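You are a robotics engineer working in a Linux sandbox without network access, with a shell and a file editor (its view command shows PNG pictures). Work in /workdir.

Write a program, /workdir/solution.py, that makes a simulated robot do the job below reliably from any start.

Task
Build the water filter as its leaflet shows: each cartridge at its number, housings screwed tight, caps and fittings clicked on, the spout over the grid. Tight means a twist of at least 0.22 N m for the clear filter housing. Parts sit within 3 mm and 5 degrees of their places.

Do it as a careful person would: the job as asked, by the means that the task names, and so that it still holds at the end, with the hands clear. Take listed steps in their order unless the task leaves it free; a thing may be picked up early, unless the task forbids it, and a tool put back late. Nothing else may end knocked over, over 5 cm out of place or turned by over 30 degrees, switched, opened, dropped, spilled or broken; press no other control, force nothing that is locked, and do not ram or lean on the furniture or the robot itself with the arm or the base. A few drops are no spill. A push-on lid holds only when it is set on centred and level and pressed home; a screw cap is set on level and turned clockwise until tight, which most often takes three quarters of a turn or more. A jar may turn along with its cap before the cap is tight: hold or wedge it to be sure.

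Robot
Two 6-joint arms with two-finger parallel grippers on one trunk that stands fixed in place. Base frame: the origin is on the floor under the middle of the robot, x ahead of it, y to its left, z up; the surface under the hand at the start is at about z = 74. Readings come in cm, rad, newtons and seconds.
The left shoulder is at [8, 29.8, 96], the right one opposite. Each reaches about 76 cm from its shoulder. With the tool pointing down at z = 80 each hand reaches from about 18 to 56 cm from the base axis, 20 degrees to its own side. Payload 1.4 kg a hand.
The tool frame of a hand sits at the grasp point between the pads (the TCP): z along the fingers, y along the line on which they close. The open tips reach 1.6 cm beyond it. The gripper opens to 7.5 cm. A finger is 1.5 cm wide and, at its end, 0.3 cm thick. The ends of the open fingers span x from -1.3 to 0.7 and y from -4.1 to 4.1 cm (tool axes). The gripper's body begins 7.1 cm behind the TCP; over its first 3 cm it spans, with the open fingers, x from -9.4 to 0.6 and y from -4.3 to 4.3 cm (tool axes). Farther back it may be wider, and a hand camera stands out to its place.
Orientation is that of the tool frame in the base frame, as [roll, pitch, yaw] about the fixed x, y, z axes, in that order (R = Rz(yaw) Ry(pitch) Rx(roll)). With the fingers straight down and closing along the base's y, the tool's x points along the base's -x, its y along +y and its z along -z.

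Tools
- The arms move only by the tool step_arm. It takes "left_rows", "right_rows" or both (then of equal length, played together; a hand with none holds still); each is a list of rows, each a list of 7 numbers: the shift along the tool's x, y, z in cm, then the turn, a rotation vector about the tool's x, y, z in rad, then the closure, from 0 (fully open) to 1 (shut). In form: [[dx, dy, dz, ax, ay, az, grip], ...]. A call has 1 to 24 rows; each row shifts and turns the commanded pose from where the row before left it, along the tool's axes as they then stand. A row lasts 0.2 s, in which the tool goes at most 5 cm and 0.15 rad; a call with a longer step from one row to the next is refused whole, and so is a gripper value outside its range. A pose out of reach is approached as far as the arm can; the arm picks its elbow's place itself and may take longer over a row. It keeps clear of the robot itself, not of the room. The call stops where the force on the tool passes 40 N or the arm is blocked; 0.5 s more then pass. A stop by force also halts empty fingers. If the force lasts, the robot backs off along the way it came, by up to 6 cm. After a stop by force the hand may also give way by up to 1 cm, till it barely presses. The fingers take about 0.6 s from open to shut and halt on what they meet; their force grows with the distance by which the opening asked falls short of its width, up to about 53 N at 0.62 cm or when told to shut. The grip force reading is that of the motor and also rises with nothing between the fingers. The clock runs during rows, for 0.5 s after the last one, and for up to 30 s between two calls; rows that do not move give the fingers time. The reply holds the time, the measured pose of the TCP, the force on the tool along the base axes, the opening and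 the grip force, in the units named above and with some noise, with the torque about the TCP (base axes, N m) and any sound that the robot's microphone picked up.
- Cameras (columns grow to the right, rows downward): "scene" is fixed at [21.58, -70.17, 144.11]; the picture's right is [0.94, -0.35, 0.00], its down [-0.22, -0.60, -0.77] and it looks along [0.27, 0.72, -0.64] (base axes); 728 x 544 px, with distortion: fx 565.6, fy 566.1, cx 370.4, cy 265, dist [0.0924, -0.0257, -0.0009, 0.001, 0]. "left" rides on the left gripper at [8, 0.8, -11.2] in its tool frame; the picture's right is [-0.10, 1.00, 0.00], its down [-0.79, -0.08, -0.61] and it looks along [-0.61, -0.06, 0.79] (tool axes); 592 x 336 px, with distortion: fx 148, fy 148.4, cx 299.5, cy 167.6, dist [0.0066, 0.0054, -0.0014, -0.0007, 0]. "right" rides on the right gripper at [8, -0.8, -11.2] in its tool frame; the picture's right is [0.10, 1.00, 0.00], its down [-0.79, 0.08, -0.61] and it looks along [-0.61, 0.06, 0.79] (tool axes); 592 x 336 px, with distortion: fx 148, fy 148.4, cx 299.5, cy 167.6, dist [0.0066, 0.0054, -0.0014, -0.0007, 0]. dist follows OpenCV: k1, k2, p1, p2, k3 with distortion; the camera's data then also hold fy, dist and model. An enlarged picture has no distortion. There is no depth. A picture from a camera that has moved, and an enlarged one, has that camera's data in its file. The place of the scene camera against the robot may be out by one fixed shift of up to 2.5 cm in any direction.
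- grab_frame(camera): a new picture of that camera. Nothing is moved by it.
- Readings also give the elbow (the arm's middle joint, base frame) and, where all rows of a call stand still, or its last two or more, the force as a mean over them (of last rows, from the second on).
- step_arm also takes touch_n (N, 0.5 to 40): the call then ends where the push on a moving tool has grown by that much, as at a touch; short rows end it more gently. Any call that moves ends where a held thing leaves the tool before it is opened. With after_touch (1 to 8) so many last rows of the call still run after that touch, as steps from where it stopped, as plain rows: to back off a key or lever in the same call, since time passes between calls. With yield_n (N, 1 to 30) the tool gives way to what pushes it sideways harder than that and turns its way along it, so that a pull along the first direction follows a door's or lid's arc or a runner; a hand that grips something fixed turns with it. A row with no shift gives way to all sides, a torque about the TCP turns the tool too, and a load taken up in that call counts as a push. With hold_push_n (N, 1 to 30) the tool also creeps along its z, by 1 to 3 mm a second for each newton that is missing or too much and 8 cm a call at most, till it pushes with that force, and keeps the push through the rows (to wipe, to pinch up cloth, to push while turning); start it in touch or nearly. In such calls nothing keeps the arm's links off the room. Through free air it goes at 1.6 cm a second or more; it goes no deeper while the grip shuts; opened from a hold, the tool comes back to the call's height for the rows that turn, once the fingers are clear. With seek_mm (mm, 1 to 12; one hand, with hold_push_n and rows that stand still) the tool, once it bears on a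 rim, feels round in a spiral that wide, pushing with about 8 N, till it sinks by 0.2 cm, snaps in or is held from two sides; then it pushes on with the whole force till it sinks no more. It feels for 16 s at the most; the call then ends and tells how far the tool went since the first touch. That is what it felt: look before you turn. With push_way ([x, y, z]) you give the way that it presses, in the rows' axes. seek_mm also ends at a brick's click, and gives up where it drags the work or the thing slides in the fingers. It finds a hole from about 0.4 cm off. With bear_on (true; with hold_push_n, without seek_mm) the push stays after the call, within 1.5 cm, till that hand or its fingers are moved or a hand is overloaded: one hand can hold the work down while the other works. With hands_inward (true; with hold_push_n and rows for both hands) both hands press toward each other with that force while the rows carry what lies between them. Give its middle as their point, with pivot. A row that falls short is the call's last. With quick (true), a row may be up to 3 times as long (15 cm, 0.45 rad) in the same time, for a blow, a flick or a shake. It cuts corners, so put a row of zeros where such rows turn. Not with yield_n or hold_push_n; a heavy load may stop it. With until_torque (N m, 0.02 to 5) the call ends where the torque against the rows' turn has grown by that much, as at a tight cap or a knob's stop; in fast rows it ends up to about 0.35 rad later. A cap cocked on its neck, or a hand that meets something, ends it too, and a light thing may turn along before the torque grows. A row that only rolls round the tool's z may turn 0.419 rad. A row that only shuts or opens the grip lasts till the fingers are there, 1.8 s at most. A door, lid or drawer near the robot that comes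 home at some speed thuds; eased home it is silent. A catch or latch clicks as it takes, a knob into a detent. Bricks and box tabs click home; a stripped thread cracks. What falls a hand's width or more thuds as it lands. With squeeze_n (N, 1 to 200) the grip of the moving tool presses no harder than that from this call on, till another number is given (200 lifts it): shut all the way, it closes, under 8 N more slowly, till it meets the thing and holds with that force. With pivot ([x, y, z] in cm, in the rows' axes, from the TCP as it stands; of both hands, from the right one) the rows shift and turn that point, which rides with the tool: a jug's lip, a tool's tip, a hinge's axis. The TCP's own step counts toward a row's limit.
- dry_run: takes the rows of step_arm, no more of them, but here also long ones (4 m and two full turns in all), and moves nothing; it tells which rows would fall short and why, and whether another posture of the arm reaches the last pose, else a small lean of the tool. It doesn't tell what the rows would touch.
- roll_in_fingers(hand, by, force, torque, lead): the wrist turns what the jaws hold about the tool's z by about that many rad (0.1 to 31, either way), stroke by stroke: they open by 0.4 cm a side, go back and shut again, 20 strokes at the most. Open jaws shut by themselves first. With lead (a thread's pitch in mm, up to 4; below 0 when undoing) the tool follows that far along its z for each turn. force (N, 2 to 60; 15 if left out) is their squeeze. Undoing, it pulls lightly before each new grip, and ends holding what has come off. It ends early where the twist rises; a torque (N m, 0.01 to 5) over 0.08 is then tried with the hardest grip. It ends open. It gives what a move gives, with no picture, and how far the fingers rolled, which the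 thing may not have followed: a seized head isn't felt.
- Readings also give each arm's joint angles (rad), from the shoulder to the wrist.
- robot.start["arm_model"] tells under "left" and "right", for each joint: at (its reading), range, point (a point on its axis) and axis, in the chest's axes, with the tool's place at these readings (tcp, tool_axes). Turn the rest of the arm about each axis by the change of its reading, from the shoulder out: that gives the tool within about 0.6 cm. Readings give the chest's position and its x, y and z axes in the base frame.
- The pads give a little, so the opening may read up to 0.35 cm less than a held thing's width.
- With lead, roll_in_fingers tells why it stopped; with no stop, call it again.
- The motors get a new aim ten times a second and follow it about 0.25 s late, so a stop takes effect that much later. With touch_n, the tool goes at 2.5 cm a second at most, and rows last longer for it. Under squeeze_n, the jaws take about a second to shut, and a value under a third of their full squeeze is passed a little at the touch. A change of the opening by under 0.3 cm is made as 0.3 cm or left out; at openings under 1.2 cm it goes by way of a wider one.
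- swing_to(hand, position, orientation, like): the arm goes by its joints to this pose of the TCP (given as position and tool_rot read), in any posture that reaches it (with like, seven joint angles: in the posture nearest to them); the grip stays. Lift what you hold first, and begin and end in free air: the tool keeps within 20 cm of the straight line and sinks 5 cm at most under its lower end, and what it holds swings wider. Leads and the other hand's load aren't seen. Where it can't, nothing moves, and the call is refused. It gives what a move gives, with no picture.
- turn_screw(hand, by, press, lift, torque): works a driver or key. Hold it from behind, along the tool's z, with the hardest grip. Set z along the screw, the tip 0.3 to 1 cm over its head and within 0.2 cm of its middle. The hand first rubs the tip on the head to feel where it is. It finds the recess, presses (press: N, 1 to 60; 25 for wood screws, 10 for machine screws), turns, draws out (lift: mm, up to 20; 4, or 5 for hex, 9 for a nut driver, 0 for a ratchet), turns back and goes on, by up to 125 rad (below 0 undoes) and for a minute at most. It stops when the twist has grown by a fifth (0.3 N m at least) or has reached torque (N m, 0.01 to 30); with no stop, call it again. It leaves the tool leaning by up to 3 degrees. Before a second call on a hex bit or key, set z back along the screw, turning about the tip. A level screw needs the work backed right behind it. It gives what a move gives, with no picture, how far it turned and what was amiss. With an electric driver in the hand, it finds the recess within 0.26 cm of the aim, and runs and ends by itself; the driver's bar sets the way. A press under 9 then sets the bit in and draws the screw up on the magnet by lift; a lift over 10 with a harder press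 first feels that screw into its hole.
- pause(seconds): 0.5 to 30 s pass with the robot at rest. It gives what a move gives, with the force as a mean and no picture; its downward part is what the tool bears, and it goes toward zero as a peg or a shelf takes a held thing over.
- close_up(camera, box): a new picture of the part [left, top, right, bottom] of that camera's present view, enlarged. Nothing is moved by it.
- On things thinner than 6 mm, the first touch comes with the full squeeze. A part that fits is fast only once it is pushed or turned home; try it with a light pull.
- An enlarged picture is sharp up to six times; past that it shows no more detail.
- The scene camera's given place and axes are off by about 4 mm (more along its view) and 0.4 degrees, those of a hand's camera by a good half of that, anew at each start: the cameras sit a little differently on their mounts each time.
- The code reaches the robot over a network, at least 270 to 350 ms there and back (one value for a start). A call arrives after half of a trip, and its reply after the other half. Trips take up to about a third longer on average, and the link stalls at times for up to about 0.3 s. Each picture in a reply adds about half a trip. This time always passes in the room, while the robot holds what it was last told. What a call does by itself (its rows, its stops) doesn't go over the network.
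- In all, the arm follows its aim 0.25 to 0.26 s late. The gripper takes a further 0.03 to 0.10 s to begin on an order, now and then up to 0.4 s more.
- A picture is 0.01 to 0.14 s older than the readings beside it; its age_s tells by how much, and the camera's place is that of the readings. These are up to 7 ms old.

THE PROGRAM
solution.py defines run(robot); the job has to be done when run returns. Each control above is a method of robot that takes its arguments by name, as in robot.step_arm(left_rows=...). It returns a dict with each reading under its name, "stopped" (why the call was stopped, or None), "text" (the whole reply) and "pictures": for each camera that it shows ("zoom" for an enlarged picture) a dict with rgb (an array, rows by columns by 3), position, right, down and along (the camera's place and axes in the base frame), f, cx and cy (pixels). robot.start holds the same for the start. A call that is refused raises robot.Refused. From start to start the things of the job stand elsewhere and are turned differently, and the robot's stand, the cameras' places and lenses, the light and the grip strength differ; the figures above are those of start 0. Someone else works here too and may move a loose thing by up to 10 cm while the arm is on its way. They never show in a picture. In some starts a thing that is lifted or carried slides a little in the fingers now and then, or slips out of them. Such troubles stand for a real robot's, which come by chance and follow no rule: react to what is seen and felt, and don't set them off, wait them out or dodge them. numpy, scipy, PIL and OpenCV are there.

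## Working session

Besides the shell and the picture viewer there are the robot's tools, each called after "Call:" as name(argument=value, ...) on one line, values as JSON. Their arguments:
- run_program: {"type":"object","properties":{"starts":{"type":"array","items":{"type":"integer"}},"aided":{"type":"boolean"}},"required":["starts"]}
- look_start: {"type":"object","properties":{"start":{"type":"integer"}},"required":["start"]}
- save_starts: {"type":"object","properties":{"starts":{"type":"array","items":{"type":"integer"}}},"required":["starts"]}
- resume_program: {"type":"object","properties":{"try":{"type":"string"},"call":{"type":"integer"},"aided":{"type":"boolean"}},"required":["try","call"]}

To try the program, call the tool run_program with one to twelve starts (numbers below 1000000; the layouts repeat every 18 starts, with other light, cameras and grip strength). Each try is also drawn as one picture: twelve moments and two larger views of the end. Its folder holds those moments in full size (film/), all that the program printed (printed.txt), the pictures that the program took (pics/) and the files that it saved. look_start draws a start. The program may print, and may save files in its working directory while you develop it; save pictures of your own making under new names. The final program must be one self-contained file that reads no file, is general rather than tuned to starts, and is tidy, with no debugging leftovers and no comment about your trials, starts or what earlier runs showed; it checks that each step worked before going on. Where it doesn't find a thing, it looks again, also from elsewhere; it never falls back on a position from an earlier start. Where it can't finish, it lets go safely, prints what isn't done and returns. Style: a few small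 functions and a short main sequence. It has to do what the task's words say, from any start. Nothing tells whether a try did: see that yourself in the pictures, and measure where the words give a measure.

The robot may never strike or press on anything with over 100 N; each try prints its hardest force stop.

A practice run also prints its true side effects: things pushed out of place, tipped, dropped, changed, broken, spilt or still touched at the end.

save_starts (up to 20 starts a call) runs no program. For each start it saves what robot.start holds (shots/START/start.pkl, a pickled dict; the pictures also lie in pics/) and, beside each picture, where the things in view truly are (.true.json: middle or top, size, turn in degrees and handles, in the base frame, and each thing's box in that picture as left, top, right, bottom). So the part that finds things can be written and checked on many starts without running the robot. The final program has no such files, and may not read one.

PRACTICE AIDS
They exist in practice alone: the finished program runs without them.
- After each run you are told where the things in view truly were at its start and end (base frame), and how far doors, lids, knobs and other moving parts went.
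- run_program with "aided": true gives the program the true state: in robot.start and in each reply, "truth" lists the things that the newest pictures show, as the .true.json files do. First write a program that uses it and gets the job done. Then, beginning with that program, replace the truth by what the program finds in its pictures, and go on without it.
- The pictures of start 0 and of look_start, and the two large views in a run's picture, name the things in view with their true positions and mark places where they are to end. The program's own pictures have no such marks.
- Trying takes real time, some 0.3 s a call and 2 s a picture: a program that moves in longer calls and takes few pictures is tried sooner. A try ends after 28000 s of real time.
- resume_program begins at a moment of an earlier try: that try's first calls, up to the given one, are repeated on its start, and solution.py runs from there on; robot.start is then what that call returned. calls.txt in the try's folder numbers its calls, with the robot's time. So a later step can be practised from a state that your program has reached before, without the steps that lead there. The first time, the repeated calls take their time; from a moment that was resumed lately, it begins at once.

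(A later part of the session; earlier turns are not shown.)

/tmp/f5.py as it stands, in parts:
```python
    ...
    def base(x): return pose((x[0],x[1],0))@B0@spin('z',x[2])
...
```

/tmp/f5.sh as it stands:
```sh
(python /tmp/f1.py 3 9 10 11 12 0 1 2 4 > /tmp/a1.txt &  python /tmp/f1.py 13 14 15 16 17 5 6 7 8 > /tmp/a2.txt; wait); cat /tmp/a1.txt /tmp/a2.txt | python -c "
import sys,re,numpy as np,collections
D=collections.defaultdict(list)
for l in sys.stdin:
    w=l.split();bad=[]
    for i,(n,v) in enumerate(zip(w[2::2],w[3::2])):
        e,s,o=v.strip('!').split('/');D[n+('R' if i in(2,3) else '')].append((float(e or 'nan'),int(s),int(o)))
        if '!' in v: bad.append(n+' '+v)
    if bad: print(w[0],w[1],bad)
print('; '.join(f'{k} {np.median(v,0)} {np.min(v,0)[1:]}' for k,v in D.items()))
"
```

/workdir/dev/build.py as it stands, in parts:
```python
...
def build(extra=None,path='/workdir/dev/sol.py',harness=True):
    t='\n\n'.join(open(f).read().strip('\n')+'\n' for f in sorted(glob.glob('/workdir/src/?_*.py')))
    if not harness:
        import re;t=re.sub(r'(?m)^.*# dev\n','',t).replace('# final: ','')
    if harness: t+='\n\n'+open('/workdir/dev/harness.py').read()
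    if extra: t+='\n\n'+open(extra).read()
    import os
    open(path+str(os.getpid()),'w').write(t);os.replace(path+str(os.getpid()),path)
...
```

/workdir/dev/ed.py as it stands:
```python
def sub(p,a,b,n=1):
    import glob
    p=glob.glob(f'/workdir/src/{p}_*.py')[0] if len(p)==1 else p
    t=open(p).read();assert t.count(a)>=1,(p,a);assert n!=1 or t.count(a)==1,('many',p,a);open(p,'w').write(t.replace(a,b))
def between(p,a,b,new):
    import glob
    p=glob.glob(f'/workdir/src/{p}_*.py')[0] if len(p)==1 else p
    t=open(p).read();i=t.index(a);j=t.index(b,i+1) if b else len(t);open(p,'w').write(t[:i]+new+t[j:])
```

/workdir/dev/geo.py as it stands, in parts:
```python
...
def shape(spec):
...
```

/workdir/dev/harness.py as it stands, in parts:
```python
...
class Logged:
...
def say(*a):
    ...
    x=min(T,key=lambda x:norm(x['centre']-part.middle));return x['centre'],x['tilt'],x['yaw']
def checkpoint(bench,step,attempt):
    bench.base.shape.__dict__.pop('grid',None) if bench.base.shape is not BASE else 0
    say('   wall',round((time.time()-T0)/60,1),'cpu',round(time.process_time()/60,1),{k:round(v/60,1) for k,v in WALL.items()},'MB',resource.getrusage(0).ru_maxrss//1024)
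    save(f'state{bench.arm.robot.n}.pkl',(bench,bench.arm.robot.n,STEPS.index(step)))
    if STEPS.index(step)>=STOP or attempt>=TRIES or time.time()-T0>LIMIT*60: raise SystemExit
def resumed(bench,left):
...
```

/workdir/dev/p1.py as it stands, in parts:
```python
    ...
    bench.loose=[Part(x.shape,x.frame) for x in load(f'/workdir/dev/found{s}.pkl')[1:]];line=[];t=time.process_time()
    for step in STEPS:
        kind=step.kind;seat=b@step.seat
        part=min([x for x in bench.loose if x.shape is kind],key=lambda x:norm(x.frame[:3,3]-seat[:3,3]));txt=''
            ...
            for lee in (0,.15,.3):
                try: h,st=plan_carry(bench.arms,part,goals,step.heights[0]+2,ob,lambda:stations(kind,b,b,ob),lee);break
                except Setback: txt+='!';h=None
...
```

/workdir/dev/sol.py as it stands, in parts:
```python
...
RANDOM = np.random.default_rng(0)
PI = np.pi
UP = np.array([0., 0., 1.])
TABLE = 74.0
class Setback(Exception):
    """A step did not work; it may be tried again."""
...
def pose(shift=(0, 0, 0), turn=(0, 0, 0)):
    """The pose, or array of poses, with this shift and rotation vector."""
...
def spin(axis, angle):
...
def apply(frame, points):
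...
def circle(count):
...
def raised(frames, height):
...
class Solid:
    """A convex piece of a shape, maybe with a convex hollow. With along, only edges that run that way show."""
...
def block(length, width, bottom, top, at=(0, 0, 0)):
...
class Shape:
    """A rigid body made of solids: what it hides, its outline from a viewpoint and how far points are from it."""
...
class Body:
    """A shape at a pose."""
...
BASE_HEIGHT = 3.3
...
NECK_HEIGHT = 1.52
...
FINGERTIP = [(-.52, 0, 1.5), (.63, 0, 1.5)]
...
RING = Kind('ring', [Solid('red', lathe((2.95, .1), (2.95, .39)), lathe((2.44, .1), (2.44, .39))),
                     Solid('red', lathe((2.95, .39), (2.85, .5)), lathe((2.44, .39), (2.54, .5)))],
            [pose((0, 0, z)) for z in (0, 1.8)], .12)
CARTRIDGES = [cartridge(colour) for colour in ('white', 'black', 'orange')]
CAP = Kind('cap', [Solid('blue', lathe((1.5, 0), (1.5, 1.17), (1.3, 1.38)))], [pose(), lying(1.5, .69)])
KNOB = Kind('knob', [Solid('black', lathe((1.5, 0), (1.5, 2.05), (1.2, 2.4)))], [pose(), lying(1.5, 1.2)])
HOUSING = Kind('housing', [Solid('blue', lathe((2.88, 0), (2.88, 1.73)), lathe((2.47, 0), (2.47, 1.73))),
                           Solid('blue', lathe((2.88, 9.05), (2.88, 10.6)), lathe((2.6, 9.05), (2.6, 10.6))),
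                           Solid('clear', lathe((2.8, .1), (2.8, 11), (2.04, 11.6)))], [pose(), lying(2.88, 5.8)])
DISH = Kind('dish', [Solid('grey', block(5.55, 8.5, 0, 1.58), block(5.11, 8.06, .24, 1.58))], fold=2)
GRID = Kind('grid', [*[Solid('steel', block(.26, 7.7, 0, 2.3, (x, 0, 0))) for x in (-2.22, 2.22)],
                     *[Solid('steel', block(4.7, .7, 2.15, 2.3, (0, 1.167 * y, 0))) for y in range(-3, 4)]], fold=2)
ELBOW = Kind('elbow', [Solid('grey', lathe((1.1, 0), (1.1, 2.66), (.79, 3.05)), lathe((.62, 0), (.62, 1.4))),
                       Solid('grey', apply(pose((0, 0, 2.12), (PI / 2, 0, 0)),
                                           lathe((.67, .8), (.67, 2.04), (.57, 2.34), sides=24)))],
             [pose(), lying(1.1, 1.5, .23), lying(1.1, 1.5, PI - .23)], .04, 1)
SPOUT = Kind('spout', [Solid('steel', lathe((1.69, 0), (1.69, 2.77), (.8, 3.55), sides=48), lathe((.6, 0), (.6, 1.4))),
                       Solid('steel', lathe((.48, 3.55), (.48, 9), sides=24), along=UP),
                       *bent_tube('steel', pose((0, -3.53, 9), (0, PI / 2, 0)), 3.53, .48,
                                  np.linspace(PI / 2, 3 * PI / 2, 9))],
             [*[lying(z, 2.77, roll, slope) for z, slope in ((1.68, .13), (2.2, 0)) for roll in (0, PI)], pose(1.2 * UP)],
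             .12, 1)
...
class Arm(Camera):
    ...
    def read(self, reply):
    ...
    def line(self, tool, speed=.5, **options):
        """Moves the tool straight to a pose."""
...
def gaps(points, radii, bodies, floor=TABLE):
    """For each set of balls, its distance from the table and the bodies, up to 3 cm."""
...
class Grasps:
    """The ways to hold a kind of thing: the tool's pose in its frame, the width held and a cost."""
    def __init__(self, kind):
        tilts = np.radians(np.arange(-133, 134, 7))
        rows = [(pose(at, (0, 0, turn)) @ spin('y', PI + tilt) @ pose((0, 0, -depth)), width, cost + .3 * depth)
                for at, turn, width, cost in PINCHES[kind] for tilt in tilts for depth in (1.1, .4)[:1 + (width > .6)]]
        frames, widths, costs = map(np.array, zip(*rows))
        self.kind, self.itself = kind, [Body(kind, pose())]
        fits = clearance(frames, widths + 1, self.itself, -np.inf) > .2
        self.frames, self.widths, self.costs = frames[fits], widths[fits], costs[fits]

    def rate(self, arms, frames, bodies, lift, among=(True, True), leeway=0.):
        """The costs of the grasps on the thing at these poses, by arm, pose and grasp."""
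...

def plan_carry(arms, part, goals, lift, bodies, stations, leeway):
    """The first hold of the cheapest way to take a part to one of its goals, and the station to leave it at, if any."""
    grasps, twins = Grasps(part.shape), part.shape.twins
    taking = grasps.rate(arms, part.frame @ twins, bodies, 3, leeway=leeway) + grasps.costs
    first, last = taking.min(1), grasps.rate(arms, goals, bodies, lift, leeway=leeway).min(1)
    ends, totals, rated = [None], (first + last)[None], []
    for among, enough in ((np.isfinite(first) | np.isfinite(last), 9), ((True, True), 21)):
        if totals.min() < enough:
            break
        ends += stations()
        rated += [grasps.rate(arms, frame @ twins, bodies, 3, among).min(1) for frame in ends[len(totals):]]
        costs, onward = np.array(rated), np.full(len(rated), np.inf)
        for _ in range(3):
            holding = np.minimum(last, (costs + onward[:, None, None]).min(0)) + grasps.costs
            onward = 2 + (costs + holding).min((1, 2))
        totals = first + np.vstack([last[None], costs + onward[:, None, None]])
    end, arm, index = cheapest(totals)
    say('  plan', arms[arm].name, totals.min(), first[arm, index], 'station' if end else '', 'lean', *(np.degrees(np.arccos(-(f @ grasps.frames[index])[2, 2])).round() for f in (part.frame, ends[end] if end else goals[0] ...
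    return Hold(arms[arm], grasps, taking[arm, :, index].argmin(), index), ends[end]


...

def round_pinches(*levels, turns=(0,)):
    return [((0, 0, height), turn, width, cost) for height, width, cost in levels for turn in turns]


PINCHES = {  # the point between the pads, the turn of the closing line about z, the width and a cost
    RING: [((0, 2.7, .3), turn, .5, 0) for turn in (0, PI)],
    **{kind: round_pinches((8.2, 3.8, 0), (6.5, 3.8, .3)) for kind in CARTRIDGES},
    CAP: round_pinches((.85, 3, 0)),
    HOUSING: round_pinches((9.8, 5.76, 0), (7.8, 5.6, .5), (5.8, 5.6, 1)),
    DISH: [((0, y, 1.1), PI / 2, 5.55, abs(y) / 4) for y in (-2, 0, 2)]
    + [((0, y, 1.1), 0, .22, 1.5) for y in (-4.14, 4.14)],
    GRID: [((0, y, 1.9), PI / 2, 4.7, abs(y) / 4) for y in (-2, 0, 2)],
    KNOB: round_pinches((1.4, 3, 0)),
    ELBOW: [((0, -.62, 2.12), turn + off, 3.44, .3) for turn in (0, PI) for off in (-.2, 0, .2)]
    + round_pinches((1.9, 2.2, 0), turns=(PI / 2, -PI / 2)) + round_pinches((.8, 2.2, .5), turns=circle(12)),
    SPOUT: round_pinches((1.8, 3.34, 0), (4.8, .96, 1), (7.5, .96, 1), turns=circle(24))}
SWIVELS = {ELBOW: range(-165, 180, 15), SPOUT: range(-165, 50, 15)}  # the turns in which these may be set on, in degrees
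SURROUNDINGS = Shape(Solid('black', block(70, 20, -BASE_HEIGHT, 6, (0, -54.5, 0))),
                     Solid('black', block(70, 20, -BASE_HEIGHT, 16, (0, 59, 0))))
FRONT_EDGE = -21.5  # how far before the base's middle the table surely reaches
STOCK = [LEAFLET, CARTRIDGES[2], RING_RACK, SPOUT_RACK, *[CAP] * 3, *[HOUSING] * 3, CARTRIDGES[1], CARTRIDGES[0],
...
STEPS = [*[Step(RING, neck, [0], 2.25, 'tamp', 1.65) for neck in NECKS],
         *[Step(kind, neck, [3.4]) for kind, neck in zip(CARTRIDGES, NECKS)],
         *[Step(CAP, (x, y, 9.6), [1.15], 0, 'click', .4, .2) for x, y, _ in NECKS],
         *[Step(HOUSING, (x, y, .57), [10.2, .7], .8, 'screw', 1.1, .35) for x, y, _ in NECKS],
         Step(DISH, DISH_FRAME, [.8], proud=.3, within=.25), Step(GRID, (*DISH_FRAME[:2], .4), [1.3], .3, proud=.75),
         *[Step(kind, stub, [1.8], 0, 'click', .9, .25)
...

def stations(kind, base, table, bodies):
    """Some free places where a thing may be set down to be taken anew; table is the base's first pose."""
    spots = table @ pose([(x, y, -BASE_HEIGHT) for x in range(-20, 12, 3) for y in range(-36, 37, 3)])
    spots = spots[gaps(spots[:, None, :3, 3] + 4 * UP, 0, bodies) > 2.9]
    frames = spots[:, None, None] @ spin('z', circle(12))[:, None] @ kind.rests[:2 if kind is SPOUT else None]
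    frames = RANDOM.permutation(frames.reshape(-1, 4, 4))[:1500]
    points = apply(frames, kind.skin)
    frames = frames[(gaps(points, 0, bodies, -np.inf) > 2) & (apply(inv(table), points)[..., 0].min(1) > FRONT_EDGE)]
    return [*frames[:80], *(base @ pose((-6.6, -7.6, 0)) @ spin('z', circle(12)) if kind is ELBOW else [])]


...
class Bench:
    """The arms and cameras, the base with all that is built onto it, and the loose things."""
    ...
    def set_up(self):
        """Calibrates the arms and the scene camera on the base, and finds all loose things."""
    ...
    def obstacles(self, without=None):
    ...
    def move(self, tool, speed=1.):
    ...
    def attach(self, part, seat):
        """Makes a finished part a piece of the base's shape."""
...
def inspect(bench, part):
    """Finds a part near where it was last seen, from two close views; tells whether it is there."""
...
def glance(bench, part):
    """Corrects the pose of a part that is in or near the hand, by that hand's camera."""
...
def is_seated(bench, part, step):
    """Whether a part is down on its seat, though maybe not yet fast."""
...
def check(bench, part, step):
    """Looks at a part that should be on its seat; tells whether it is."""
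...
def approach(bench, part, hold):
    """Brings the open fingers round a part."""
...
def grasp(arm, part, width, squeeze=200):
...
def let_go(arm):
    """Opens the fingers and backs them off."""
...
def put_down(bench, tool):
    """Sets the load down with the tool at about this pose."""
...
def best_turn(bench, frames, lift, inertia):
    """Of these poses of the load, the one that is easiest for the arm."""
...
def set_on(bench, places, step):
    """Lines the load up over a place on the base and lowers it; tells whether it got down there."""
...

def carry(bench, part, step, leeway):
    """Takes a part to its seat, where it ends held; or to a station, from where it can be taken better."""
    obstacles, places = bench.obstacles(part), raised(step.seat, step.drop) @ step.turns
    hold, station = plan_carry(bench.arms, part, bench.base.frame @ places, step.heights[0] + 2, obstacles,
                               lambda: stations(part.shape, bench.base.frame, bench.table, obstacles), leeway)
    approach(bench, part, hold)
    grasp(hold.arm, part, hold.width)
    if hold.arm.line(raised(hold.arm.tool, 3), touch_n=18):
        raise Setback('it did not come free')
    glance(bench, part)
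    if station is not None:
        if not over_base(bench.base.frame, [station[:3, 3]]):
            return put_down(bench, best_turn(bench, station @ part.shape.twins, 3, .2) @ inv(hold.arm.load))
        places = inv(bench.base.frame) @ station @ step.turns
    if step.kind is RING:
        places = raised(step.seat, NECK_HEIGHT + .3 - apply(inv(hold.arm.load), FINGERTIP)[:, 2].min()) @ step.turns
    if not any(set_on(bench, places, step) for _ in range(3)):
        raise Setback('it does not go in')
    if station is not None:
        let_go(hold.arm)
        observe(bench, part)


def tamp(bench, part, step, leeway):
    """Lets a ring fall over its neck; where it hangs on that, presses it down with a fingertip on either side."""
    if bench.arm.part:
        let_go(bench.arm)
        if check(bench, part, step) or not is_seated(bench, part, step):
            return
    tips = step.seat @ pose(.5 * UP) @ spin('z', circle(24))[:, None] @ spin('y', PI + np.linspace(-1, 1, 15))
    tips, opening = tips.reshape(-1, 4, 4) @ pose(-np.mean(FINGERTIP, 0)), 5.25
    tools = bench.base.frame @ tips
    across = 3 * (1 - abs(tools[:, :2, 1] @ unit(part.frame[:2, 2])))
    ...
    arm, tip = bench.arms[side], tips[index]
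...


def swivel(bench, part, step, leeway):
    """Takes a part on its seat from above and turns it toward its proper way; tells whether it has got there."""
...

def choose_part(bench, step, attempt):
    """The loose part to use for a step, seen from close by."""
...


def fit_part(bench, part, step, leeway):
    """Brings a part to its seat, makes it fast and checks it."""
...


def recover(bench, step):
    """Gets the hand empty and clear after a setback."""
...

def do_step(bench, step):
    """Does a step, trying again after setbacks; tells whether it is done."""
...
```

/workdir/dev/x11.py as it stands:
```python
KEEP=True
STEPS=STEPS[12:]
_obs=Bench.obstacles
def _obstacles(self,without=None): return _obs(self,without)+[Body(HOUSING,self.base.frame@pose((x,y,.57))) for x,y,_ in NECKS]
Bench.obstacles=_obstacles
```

View /workdir/pics/a.png

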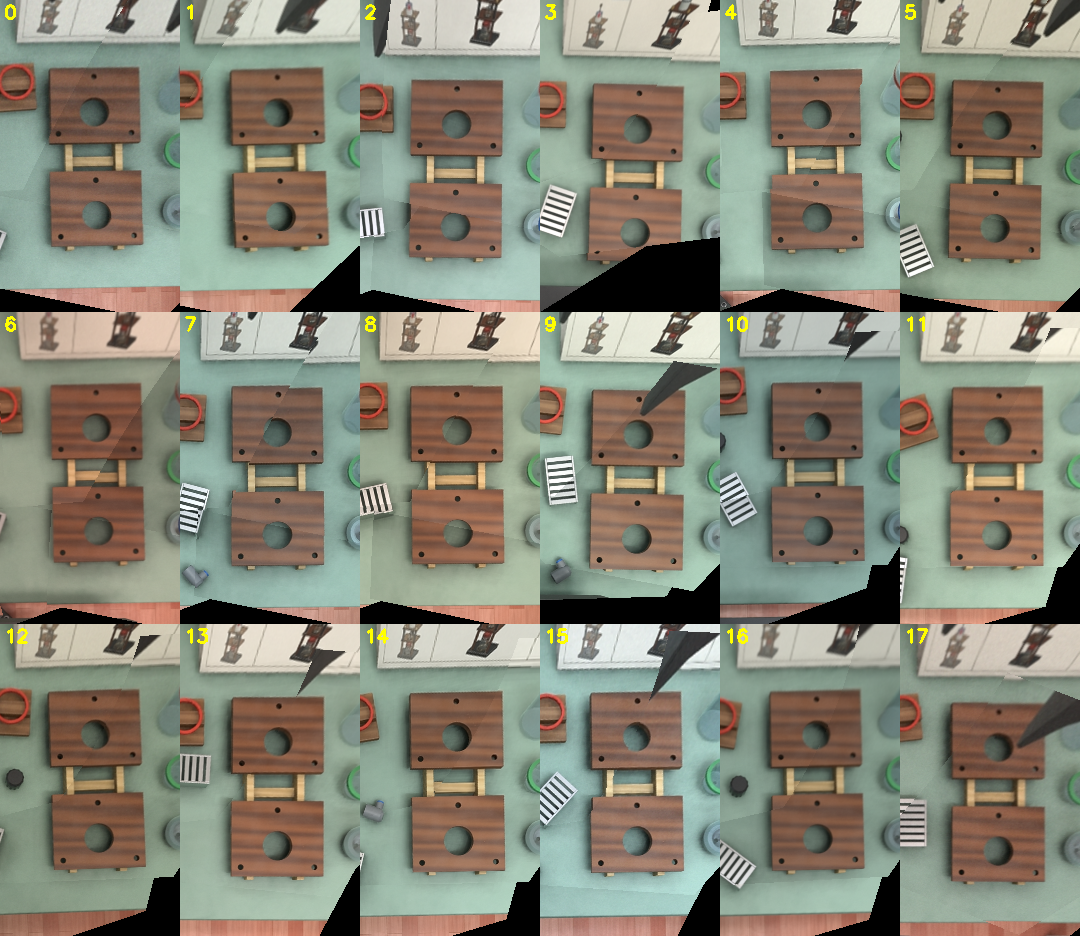

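```bash
cd /workdir/dev; cat > /tmp/e4.py <<'EOF'
exec(open('/workdir/dev/ed.py').read())
between('i','def round_pinches(','SWIVELS =','''def round_pinches(*levels, turns=(0,)):
    return [(pose(height * UP, turn * UP), width, cost) for height, width, cost in levels for turn in turns]


PINCHES = {  # a frame between the pads, whose y is the line on which they close; the width; a cost
    RING: [(pose((0, 2.7, .3), turn * UP), .5, 0) for turn in (0, PI)],
    **{kind: round_pinches((8.2, 3.8, 0), (6.5, 3.8, .3)) for kind in CARTRIDGES},
    CAP: round_pinches((.85, 3, 0)),
    HOUSING: round_pinches((9.8, 5.76, 0), (7.8, 5.6, .5), (5.8, 5.6, 1)),
    DISH: [(pose((0, y, 1.1), PI / 2 * UP), 5.55, abs(y) / 4) for y in (-2, 0, 2)]
    + [(pose((0, y, 1.1)), .22, 1.5) for y in (-4.14, 4.14)],
    GRID: [(pose((0, y, 1.9), PI / 2 * UP), 4.7, abs(y) / 4) for y in (-2, 0, 2)],
    KNOB: round_pinches((1.4, 3, 0)),
    ELBOW: [(pose((0, -.62, 2.12), (turn + off) * UP), 3.44, .3) for turn in (0, PI) for off in (-.2, 0, .2)]
    + [(pose(1.52 * UP, (turn, 0, 0)), 3.05, .5) for turn in (PI / 2, -PI / 2)]
    + round_pinches((1.9, 2.2, 0), turns=(PI / 2, -PI / 2)) + round_pinches((.8, 2.2, .5), turns=circle(12)),
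    SPOUT: round_pinches((1.8, 3.34, 0), (4.8, .96, 1), (7.5, .96, 1), turns=circle(24))}
''')
between('i','SURROUNDINGS =','FRONT_EDGE','''SURROUNDINGS = Shape(*(Solid('black', block(length, width, -BASE_HEIGHT, top, at)) for length, width, top, at in (
    (70, 20, 16, (0, 59, 0)), (34, 18, -.5, (-3, -52.5, 0)), (20, 18, 16, (25, -52.5, 0)), (70, 10, 12, (0, -66.5, 0)))))
''')
between('i','def stations(',None,'''def stations(kind, table, bodies):
    """Some free places on the table where a thing may be set down to be taken anew; table is the base's first pose."""
    spots = table @ pose([(x, y, -BASE_HEIGHT) for x in range(-20, 12, 3) for y in range(-36, 37, 3)])
    spots = spots[gaps(spots[:, None, :3, 3] + 4 * UP, 0, bodies) > 2.9]
    frames = spots[:, None, None] @ spin('z', circle(12))[:, None] @ kind.rests[:2 if kind is SPOUT else None]
    frames = RANDOM.permutation(frames.reshape(-1, 4, 4))[:1500]
    points = apply(frames, kind.skin)
    free = (gaps(points, 0, bodies, -np.inf) > 2) & (apply(inv(table), points)[..., 0].min(1) > FRONT_EDGE)
    return list(frames[free][:80])
''')
sub('h',"""        rows = [(pose(at, (0, 0, turn)) @ spin('y', PI + tilt) @ pose((0, 0, -depth)), width, cost + .3 * depth)
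                for at, turn, width, cost in PINCHES[kind] for tilt in tilts for depth in (1.1, .4)[:1 + (width > .6)]]""",
"""        rows = [(pinch @ spin('y', PI + tilt) @ pose(-depth * UP), width, cost + .3 * depth)
                for pinch, width, cost in PINCHES[kind] for tilt in tilts for depth in (1.1, .4)[:1 + (width > .6)]]""")
between('h','def plan_carry(','    for among, enough','''def taking_costs(arms, part, bodies, leeway=0.):
    """The costs of the grasps on a loose part, by arm, turn and grasp; one that seems sunk is set on the table."""
    grasps, sunk = Grasps(part.shape), TABLE - apply(part.frame, part.shape.points)[:, 2].min()
    frames = raised(part.frame, sunk * (sunk > -.6)) @ part.shape.twins
    return grasps.rate(arms, frames, bodies, 3, leeway=leeway) + grasps.costs


def plan_carry(arms, part, goals, lift, bodies, later, table, leeway):
    """The first hold of the cheapest way to take a part to one of its goals, and the station to leave it at, if any.

    With bodies that come later, it has to wait at a station that is clear of those.
    """
    grasps, twins = Grasps(part.shape), part.shape.twins
    taking, bodies = taking_costs(arms, part, bodies, leeway), [*bodies, *later]
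    first, last = taking.min(1), grasps.rate(arms, goals, bodies, lift, leeway=leeway).min(1)
    direct = last[None] + (np.inf if later else 0)
    ends, totals, rated = [None], first + direct, []
''')
sub('h',"ends += stations()","ends += stations(part.shape, table, bodies)")
sub('h',"np.vstack([last[None], costs","np.vstack([direct, costs")
sub('h',"np.arccos(-(f @ grasps.frames[index])[2, 2])","np.arccos(np.clip(-(f @ grasps.frames[index])[2, 2], -1, 1))")
between('k','def carry(','def tamp(','''def carry(bench, part, step, leeway, later=()):
    """Takes a part to its seat, where it ends held; or to a station, from where it can be taken better."""
    places = raised(step.seat, step.drop) @ step.turns
    hold, station = plan_carry(bench.arms, part, bench.base.frame @ places, step.heights[0] + 2,
                               bench.obstacles(part), later, bench.table, leeway)
    arm = hold.arm
    approach(bench, part, hold)
    grasp(arm, part, hold.width)
    if arm.line(raised(arm.tool, 3), touch_n=18):
        raise Setback('it did not come free')
    glance(bench, part)
    if station is not None:
        return put_down(bench, best_turn(bench, station @ part.shape.twins, 3, .2) @ inv(arm.load))
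    if step.kind is RING:
        places = raised(step.seat, NECK_HEIGHT + .3 - apply(inv(arm.load), FINGERTIP)[:, 2].min()) @ step.turns
    if not any(set_on(bench, places, step) for _ in range(3)):
        raise Setback('it does not go in')


''')
between('l','def fit_part(','def recover(','''def make_room(bench, step, attempt):
    """Moves away the parts for a step that the steps before it would wall in."""
    built = [Body(done.kind, bench.base.frame @ done.seat) for done in STEPS[:STEPS.index(step)]
             if done.kind is not step.kind]
    for part in bench.loose:
        if part.shape is step.kind:
            now, then = (taking_costs(bench.arms, part, bench.obstacles(part) + more).min() for more in ([], built))
            say('  room', part.shape.name, now, then) if then > now + .5 else 0  # dev
            if then > now + 3 and inspect(bench, part):
                carry(bench, part, step, leeway_at(attempt), built)


def fit_part(bench, step, attempt):
    """Brings a part to its seat, makes it fast and checks it."""
    part = choose_part(bench, step, attempt)
    for _ in range(5):
        if bench.arm.part or (step.fastening and is_seated(bench, part, step)):
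            break
        if not (part.sure or inspect(bench, part)):
            raise Setback('it is not where it was left')
        carry(bench, part, step, leeway_at(attempt))
    else:
        raise Setback('it does not get to its seat')
    if step.fastening:
        {'tamp': tamp, 'click': click, 'screw': screw}[step.fastening](bench, part, step, leeway_at(attempt))
    else:
        let_go(bench.arm)
    if not check(bench, part, step):
        raise Setback('it does not sit right')
    bench.attach(part, step.seat)


''')
sub('l','def choose_part(','''def leeway_at(attempt):
    """How much of the margins round the gripper an attempt may use up."""
    return min(attempt / 10, .3)


def choose_part(''')
between('l','def do_step(',None,'''def persist(bench, step, work):
    """Does the work for a step, trying again after setbacks; tells whether it is done."""
    for arm in bench.arms:
        arm.mishaps = []
    for attempt in range(7):
        checkpoint(bench, step, attempt, work)  # dev
        try:
            work(bench, step, attempt)
            return True
        except (Setback, bench.arm.robot.Refused) as trouble:
            print(f'{step.kind.name}: {trouble}')
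            say('!! SETBACK', trouble, 'c', bench.arm.robot.n)  # dev
            recover(bench, step)
    return False


def run(robot):
    robot = Logged(robot)  # dev
    bench, left = Bench(robot), list(STEPS)
    try:
        bench.set_up() if not resumed(bench, left) else 0  # dev
        # final: bench.set_up()
        for step in left:
            persist(bench, step, make_room)
        while left and persist(bench, left[0], fit_part):
            left.pop(0)
        bench.move(bench.arm.parked)
    except (Setback, robot.Refused) as trouble:
        print(trouble)
    print('Not done: ' + ', '.join(step.kind.name for step in left) if left else 'The water filter is built.')
''')
sub('/workdir/dev/harness.py',"def checkpoint(bench,step,attempt):\n","def checkpoint(bench,step,attempt,work):\n    if work is make_room and not attempt: return\n    say('==',STEPS.index(step),step.kind.name,attempt,'c',bench.arm.robot.n,'t',bench.arm.robot.t)\n")
EOF
python /tmp/e4.py
python - <<'EOF'
t=open('/workdir/dev/p1.py').read()
t=t.replace("plan_carry(bench.arms,part,goals,step.heights[0]+2,ob,lambda:stations(kind,b,b,ob),lee)","plan_carry(bench.arms,part,goals,step.heights[0]+2,ob,(),b,lee)")
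t=t.replace("    for step in STEPS:\n","""    def fake_carry(bench,part,step,leeway,later):
        h,st=plan_carry(bench.arms,part,b@raised(step.seat,step.drop)@step.turns,step.heights[0]+2,bench.obstacles(part),later,b,leeway);part.frame=st;line.append('ROOM '+LOG[-2]+LOG[-1]+str((inv(b)@st)[:2,3].round()))
    sol.carry=fake_carry;sol.inspect=lambda *a:True;del LOG[:]
    for step in STEPS:
        try: make_room(bench,step,0)
        except Setback: line.append('ROOMFAIL '+LOG[-1])
    line+=sorted(set(l for l in LOG if 'room' in l))
    for step in STEPS:
""")
open('/workdir/dev/p1.py','w').write(t)
EOF
export ONLY=elbow,grid; time (python p1.py 0 1 2 3 4 5 6 7 8 > /tmp/p1a.txt 2>&1 & python p1.py 9 10 11 12 13 14 15 16 17 > /tmp/p1b.txt 2>&1; wait); cat /tmp/p1a.txt /tmp/p1b.txt
```

```text
0 12s gri:r5(28,28) elb:r5(28,63)/r110@35/r55@35
1 15s gri:r5(7,7) elb:r10(5,0)r5(27,63)/r-123@35/r-27@0
2 9s gri:r6(33,35) elb:l11(9,2)l5(27,63)/r-109@35/r-41@7
/workdir/dev/p1.py:3: RuntimeWarning: invalid value encountered in cast
  def quiet(*a): LOG.append(' '.join(str(np.round(x,0).astype(int)) if isinstance(x,(float,np.floating)) else str(x) for x in a))
3 18s ROOM   room elbow 3 -9223372036854775808  plan left 15 3 station lean 28 27 w 3[ -4. -34.]   room elbow 3 -9223372036854775808 gri:r9(0,0)l4(7,7) elb:r6(27,63)/l80@0/l40@7
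4 17s gri:r9(1,0)l4(7,7) elb:l12(2,2)l5(27,63)/r-95@35/r-55@7
5 11s gri:r7(0,0) elb:l6(35,56)/r110@35/r55@35
6 12s gri:r5(29,28) elb:l9(8,7)l5(27,63)/r-95@35/r-55@7
7 13s gri:r5(28,28) elb:r14(12,8)l6(41,49)/l110@35/r55@35
8 9s gri:r5(28,28) elb:l7(25,63)/r-109@35/r-41@7
/workdir/dev/sol.py:1223: RuntimeWarning: invalid value encountered in arccos
  say('  turn', arms[arm].name, np.degrees(angles[length + 1]), 'of', np.degrees(angle), 'cost', costs[length, arm, turn, index], 'lean', np.degrees(np.arccos(-grasps.frames[index][2, 2])), grasps.frames[index][2, 3])  # dev
/workdir/dev/p1.py:3: RuntimeWarning: invalid value encountered in cast
  def quiet(*a): LOG.append(' '.join(str(np.round(x,0).astype(int)) if isinstance(x,(float,np.floating)) else str(x) for x in a))
9 14s gri:r5(28,28) elb:r11(15,14)r5(34,56)/r80@-9223372036854775808/l40@0
10 14s   room housing 2 2 gri:r5(28,28) elb:l10(14,7)l5(27,63)/r-109@35/r-41@7
11 15s gri:r9(7,7)r5(28,28) elb:l10(2,0)l5(27,63)/r-109@35/r-41@7
12 16s ROOM   room elbow 4 -9223372036854775808  plan left 15 4 station lean 25 27 w 3[-16.  11.]   room elbow 4 -9223372036854775808   room housing 3 3 gri:r5(27,28) elb:l6(34,56)/l110@35/r55@35
13 10s gri:r5(28,28) elb:l7(33,56)/r-80@35/r-40@7
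14 10s gri:r9(0,0)r5(28,28) elb:r5(34,49)/r90@35
15 8s   room housing 3 4 gri:r5(27,28) elb:r7(29,63)/r96@35/r69@35
16 22s ROOM   room housing 3 -9223372036854775808  plan left 17 4 station lean 42 43 w 6[-17.  39.]   room housing 3 -9223372036854775808 gri:r6(34,35) elb:l5(22,63)/r-109@35/r-41@7
17 14s gri:r5(28,28) elb:r11(3,2)r6(41,49)/r90@35
real	2m12.001s
user	3m57.515s
sys	0m4.552s
```

```bash
cd /workdir/dev
python build.py x11.py; (nice -n 19 bash f5.sh > /tmp/f5.out 2>&1 &)
```

```text
(no output)
```

Call:
run_program(starts=[0,7,9])

```text
start 0: the program ran to its end; ended at 723 s after 337 calls; force stops 0; side effects: none; picture: runs/033_start0/film.png
truly, at the start (base frame, cm): red seal ring middle [57.2, -20.2, 76.0], turned -87.0 degrees; white filter cartridge middle [43.6, 26.3, 79.1], turned 63.0 degrees; red seal ring middle [57.5, -28.6, 76.0], turned -87.0 degrees; black filter cartridge middle [47.0, 35.1, 79.1], turned 24.0 degrees; red seal ring middle [57.9, -37.0, 76.0], turned -87.0 degrees; orange filter cartridge middle [36.3, 21.2, 79.1], turned -160.0 degrees; grey drip dish middle [32.1, 7.4, 74.8], turned -131.0 degrees; steel drip grid middle [32.3, -30.7, 75.1], turned -113.0 degrees; blue end cap middle [32.1, 27.7, 74.7], turned -169.0 degrees; clear filter housing middle [55.0, 21.2, 76.9], turned 89.0 degrees; blue end cap middle [27.1, 19.1, 74.7], turned 35.0 degrees; clear filter housing middle [56.0, 30.4, 79.8], turned -76.0 degrees; blue end cap middle [40.2, 37.8, 74.7], turned -174.0 degrees; clear filter housing middle [56.5, 38.3, 79.8], turned -90.0 degrees; curved spout middle [49.6, -23.6, 76.1], turned -57.0 degrees; black flow knob middle [35.2, -1.8, 75.2], turned -105.0 degrees
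truly, at the end (base frame, cm): red seal ring middle [57.2, -20.2, 76.0], turned -87.0 degrees; white filter cartridge middle [43.6, 26.3, 79.1], turned 63.0 degrees; red seal ring middle [57.5, -28.6, 76.0], turned -87.0 degrees; black filter cartridge middle [47.0, 35.1, 79.1], turned 24.0 degrees; red seal ring middle [57.9, -37.0, 76.0], turned -87.0 degrees; orange filter cartridge middle [36.3, 21.2, 79.1], turned -160.0 degrees; grey drip dish middle [45.5, 5.6, 78.2], turned -96.0 degrees; steel drip grid middle [45.6, 5.6, 78.9], turned -96.0 degrees; blue end cap middle [32.1, 27.7, 74.7], turned -169.0 degrees; clear filter housing middle [55.0, 21.2, 76.9], turned 89.0 degrees; blue end cap middle [27.1, 19.1, 74.7], turned 35.0 degrees; clear filter housing middle [56.0, 30.4, 79.8], turned -76.0 degrees; blue end cap middle [40.2, 37.8, 74.7], turned -174.0 degrees; clear filter housing middle [56.5, 38.3, 79.8], turned -90.0 degrees; curved spout middle [45.9, 10.0, 84.0], turned -95.0 degrees; black flow knob middle [44.6, -2.5, 78.6], turned -37.0 degrees
The water filter is built.

start 7: the program ran to its end; ended at 968 s after 429 calls; force stops 0; side effects: none; picture: runs/033_start7/film.png
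truly, at the start (base frame, cm): red seal ring middle [57.0, -12.9, 76.0], turned -94.0 degrees; white filter cartridge middle [48.2, 34.8, 79.1], turned -98.0 degrees; red seal ring middle [56.4, -21.2, 76.0], turned -94.0 degrees; black filter cartridge middle [50.1, 41.3, 79.1], turned 95.0 degrees; red seal ring middle [55.8, -29.6, 76.0], turned -94.0 degrees; orange filter cartridge middle [50.7, 27.4, 79.1], turned -26.0 degrees; grey drip dish middle [31.8, 6.7, 74.8], turned -83.0 degrees; steel drip grid middle [39.9, -30.5, 75.1], turned -15.0 degrees; blue end cap middle [29.2, 23.2, 74.7], turned 158.0 degrees; clear filter housing middle [64.0, 32.5, 76.9], turned 152.0 degrees; blue end cap middle [34.1, 29.5, 74.7], turned -102.0 degrees; clear filter housing middle [56.5, 34.5, 79.8], turned -90.0 degrees; blue end cap middle [41.1, 39.3, 74.7], turned -61.0 degrees; clear filter housing middle [65.6, 43.4, 76.9], turned -12.0 degrees; curved spout middle [42.6, -17.4, 81.7], turned -107.0 degrees; black flow knob middle [31.3, -10.6, 75.2], turned 179.0 degrees
truly, at the end (base frame, cm): red seal ring middle [57.0, -12.9, 76.0], turned -94.0 degrees; white filter cartridge middle [48.2, 34.8, 79.1], turned -98.0 degrees; red seal ring middle [56.4, -21.2, 76.0], turned -94.0 degrees; black filter cartridge middle [50.1, 41.3, 79.1], turned 95.0 degrees; red seal ring middle [55.8, -29.6, 76.0], turned -94.0 degrees; orange filter cartridge middle [50.7, 27.4, 79.1], turned -26.0 degrees; grey drip dish middle [43.8, 9.7, 78.2], turned -89.0 degrees; steel drip grid middle [43.9, 9.7, 78.9], turned 91.0 degrees; blue end cap middle [29.2, 23.2, 74.7], turned 158.0 degrees; clear filter housing middle [64.0, 32.5, 76.9], turned 152.0 degrees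; blue end cap middle [34.1, 29.5, 74.7], turned -102.0 degrees; clear filter housing middle [56.5, 34.5, 79.8], turned -90.0 degrees; blue end cap middle [41.1, 39.3, 74.7], turned -61.0 degrees; clear filter housing middle [65.6, 43.4, 76.9], turned -12.0 degrees; curved spout middle [43.7, 14.0, 84.0], turned -89.0 degrees; black flow knob middle [43.8, 1.5, 78.6], turned -122.0 degrees
spout: there is no way to hold it
The water filter is built.

start 9: the program ran to its end; ended at 838 s after 380 calls; force stops 0; side effects: none; picture: runs/033_start9/film.png
truly, at the start (base frame, cm): red seal ring middle [48.9, -18.0, 76.0], turned -96.0 degrees; white filter cartridge middle [36.2, 32.1, 79.1], turned 130.0 degrees; red seal ring middle [48.1, -26.3, 76.0], turned -96.0 degrees; black filter cartridge middle [44.1, 32.1, 79.1], turned -110.0 degrees; red seal ring middle [47.3, -34.7, 76.0], turned -96.0 degrees; orange filter cartridge middle [30.9, 22.7, 79.1], turned 165.0 degrees; grey drip dish middle [21.1, -9.9, 74.8], turned 59.0 degrees; steel drip grid middle [35.0, -37.6, 75.1], turned -173.0 degrees; blue end cap middle [21.4, 9.1, 74.7], turned 67.0 degrees; clear filter housing middle [42.9, 21.6, 76.9], turned -154.0 degrees; blue end cap middle [20.3, 26.1, 74.7], turned -80.0 degrees; clear filter housing middle [55.2, 28.3, 76.9], turned 165.0 degrees; blue end cap middle [27.2, 37.3, 74.7], turned 39.0 degrees; clear filter housing middle [59.3, 41.4, 76.9], turned -46.0 degrees; curved spout middle [38.4, -21.8, 75.9], turned -136.0 degrees; black flow knob middle [24.1, -18.5, 75.2], turned 157.0 degrees
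truly, at the end (base frame, cm): red seal ring middle [48.9, -18.0, 76.0], turned -96.0 degrees; white filter cartridge middle [36.2, 32.1, 79.1], turned 130.0 degrees; red seal ring middle [48.1, -26.3, 76.0], turned -96.0 degrees; black filter cartridge middle [44.1, 32.1, 79.1], turned -110.0 degrees; red seal ring middle [47.3, -34.7, 76.0], turned -96.0 degrees; orange filter cartridge middle [30.9, 22.7, 79.1], turned 165.0 degrees; grey drip dish middle [34.0, 4.6, 78.2], turned -90.0 degrees; steel drip grid middle [33.9, 4.6, 78.9], turned -89.0 degrees; blue end cap middle [21.4, 9.1, 74.7], turned 67.0 degrees; clear filter housing middle [42.9, 21.6, 76.9], turned -154.0 degrees; blue end cap middle [20.3, 26.1, 74.7], turned -80.0 degrees; clear filter housing middle [55.2, 28.3, 76.9], turned 165.0 degrees; blue end cap middle [27.2, 37.3, 74.7], turned 39.0 degrees; clear filter housing middle [59.3, 41.4, 76.9], turned -46.0 degrees; curved spout middle [33.9, 9.0, 84.0], turned -91.0 degrees; black flow knob middle [33.9, -3.5, 78.6], turned -152.0 degrees
The water filter is built.
```

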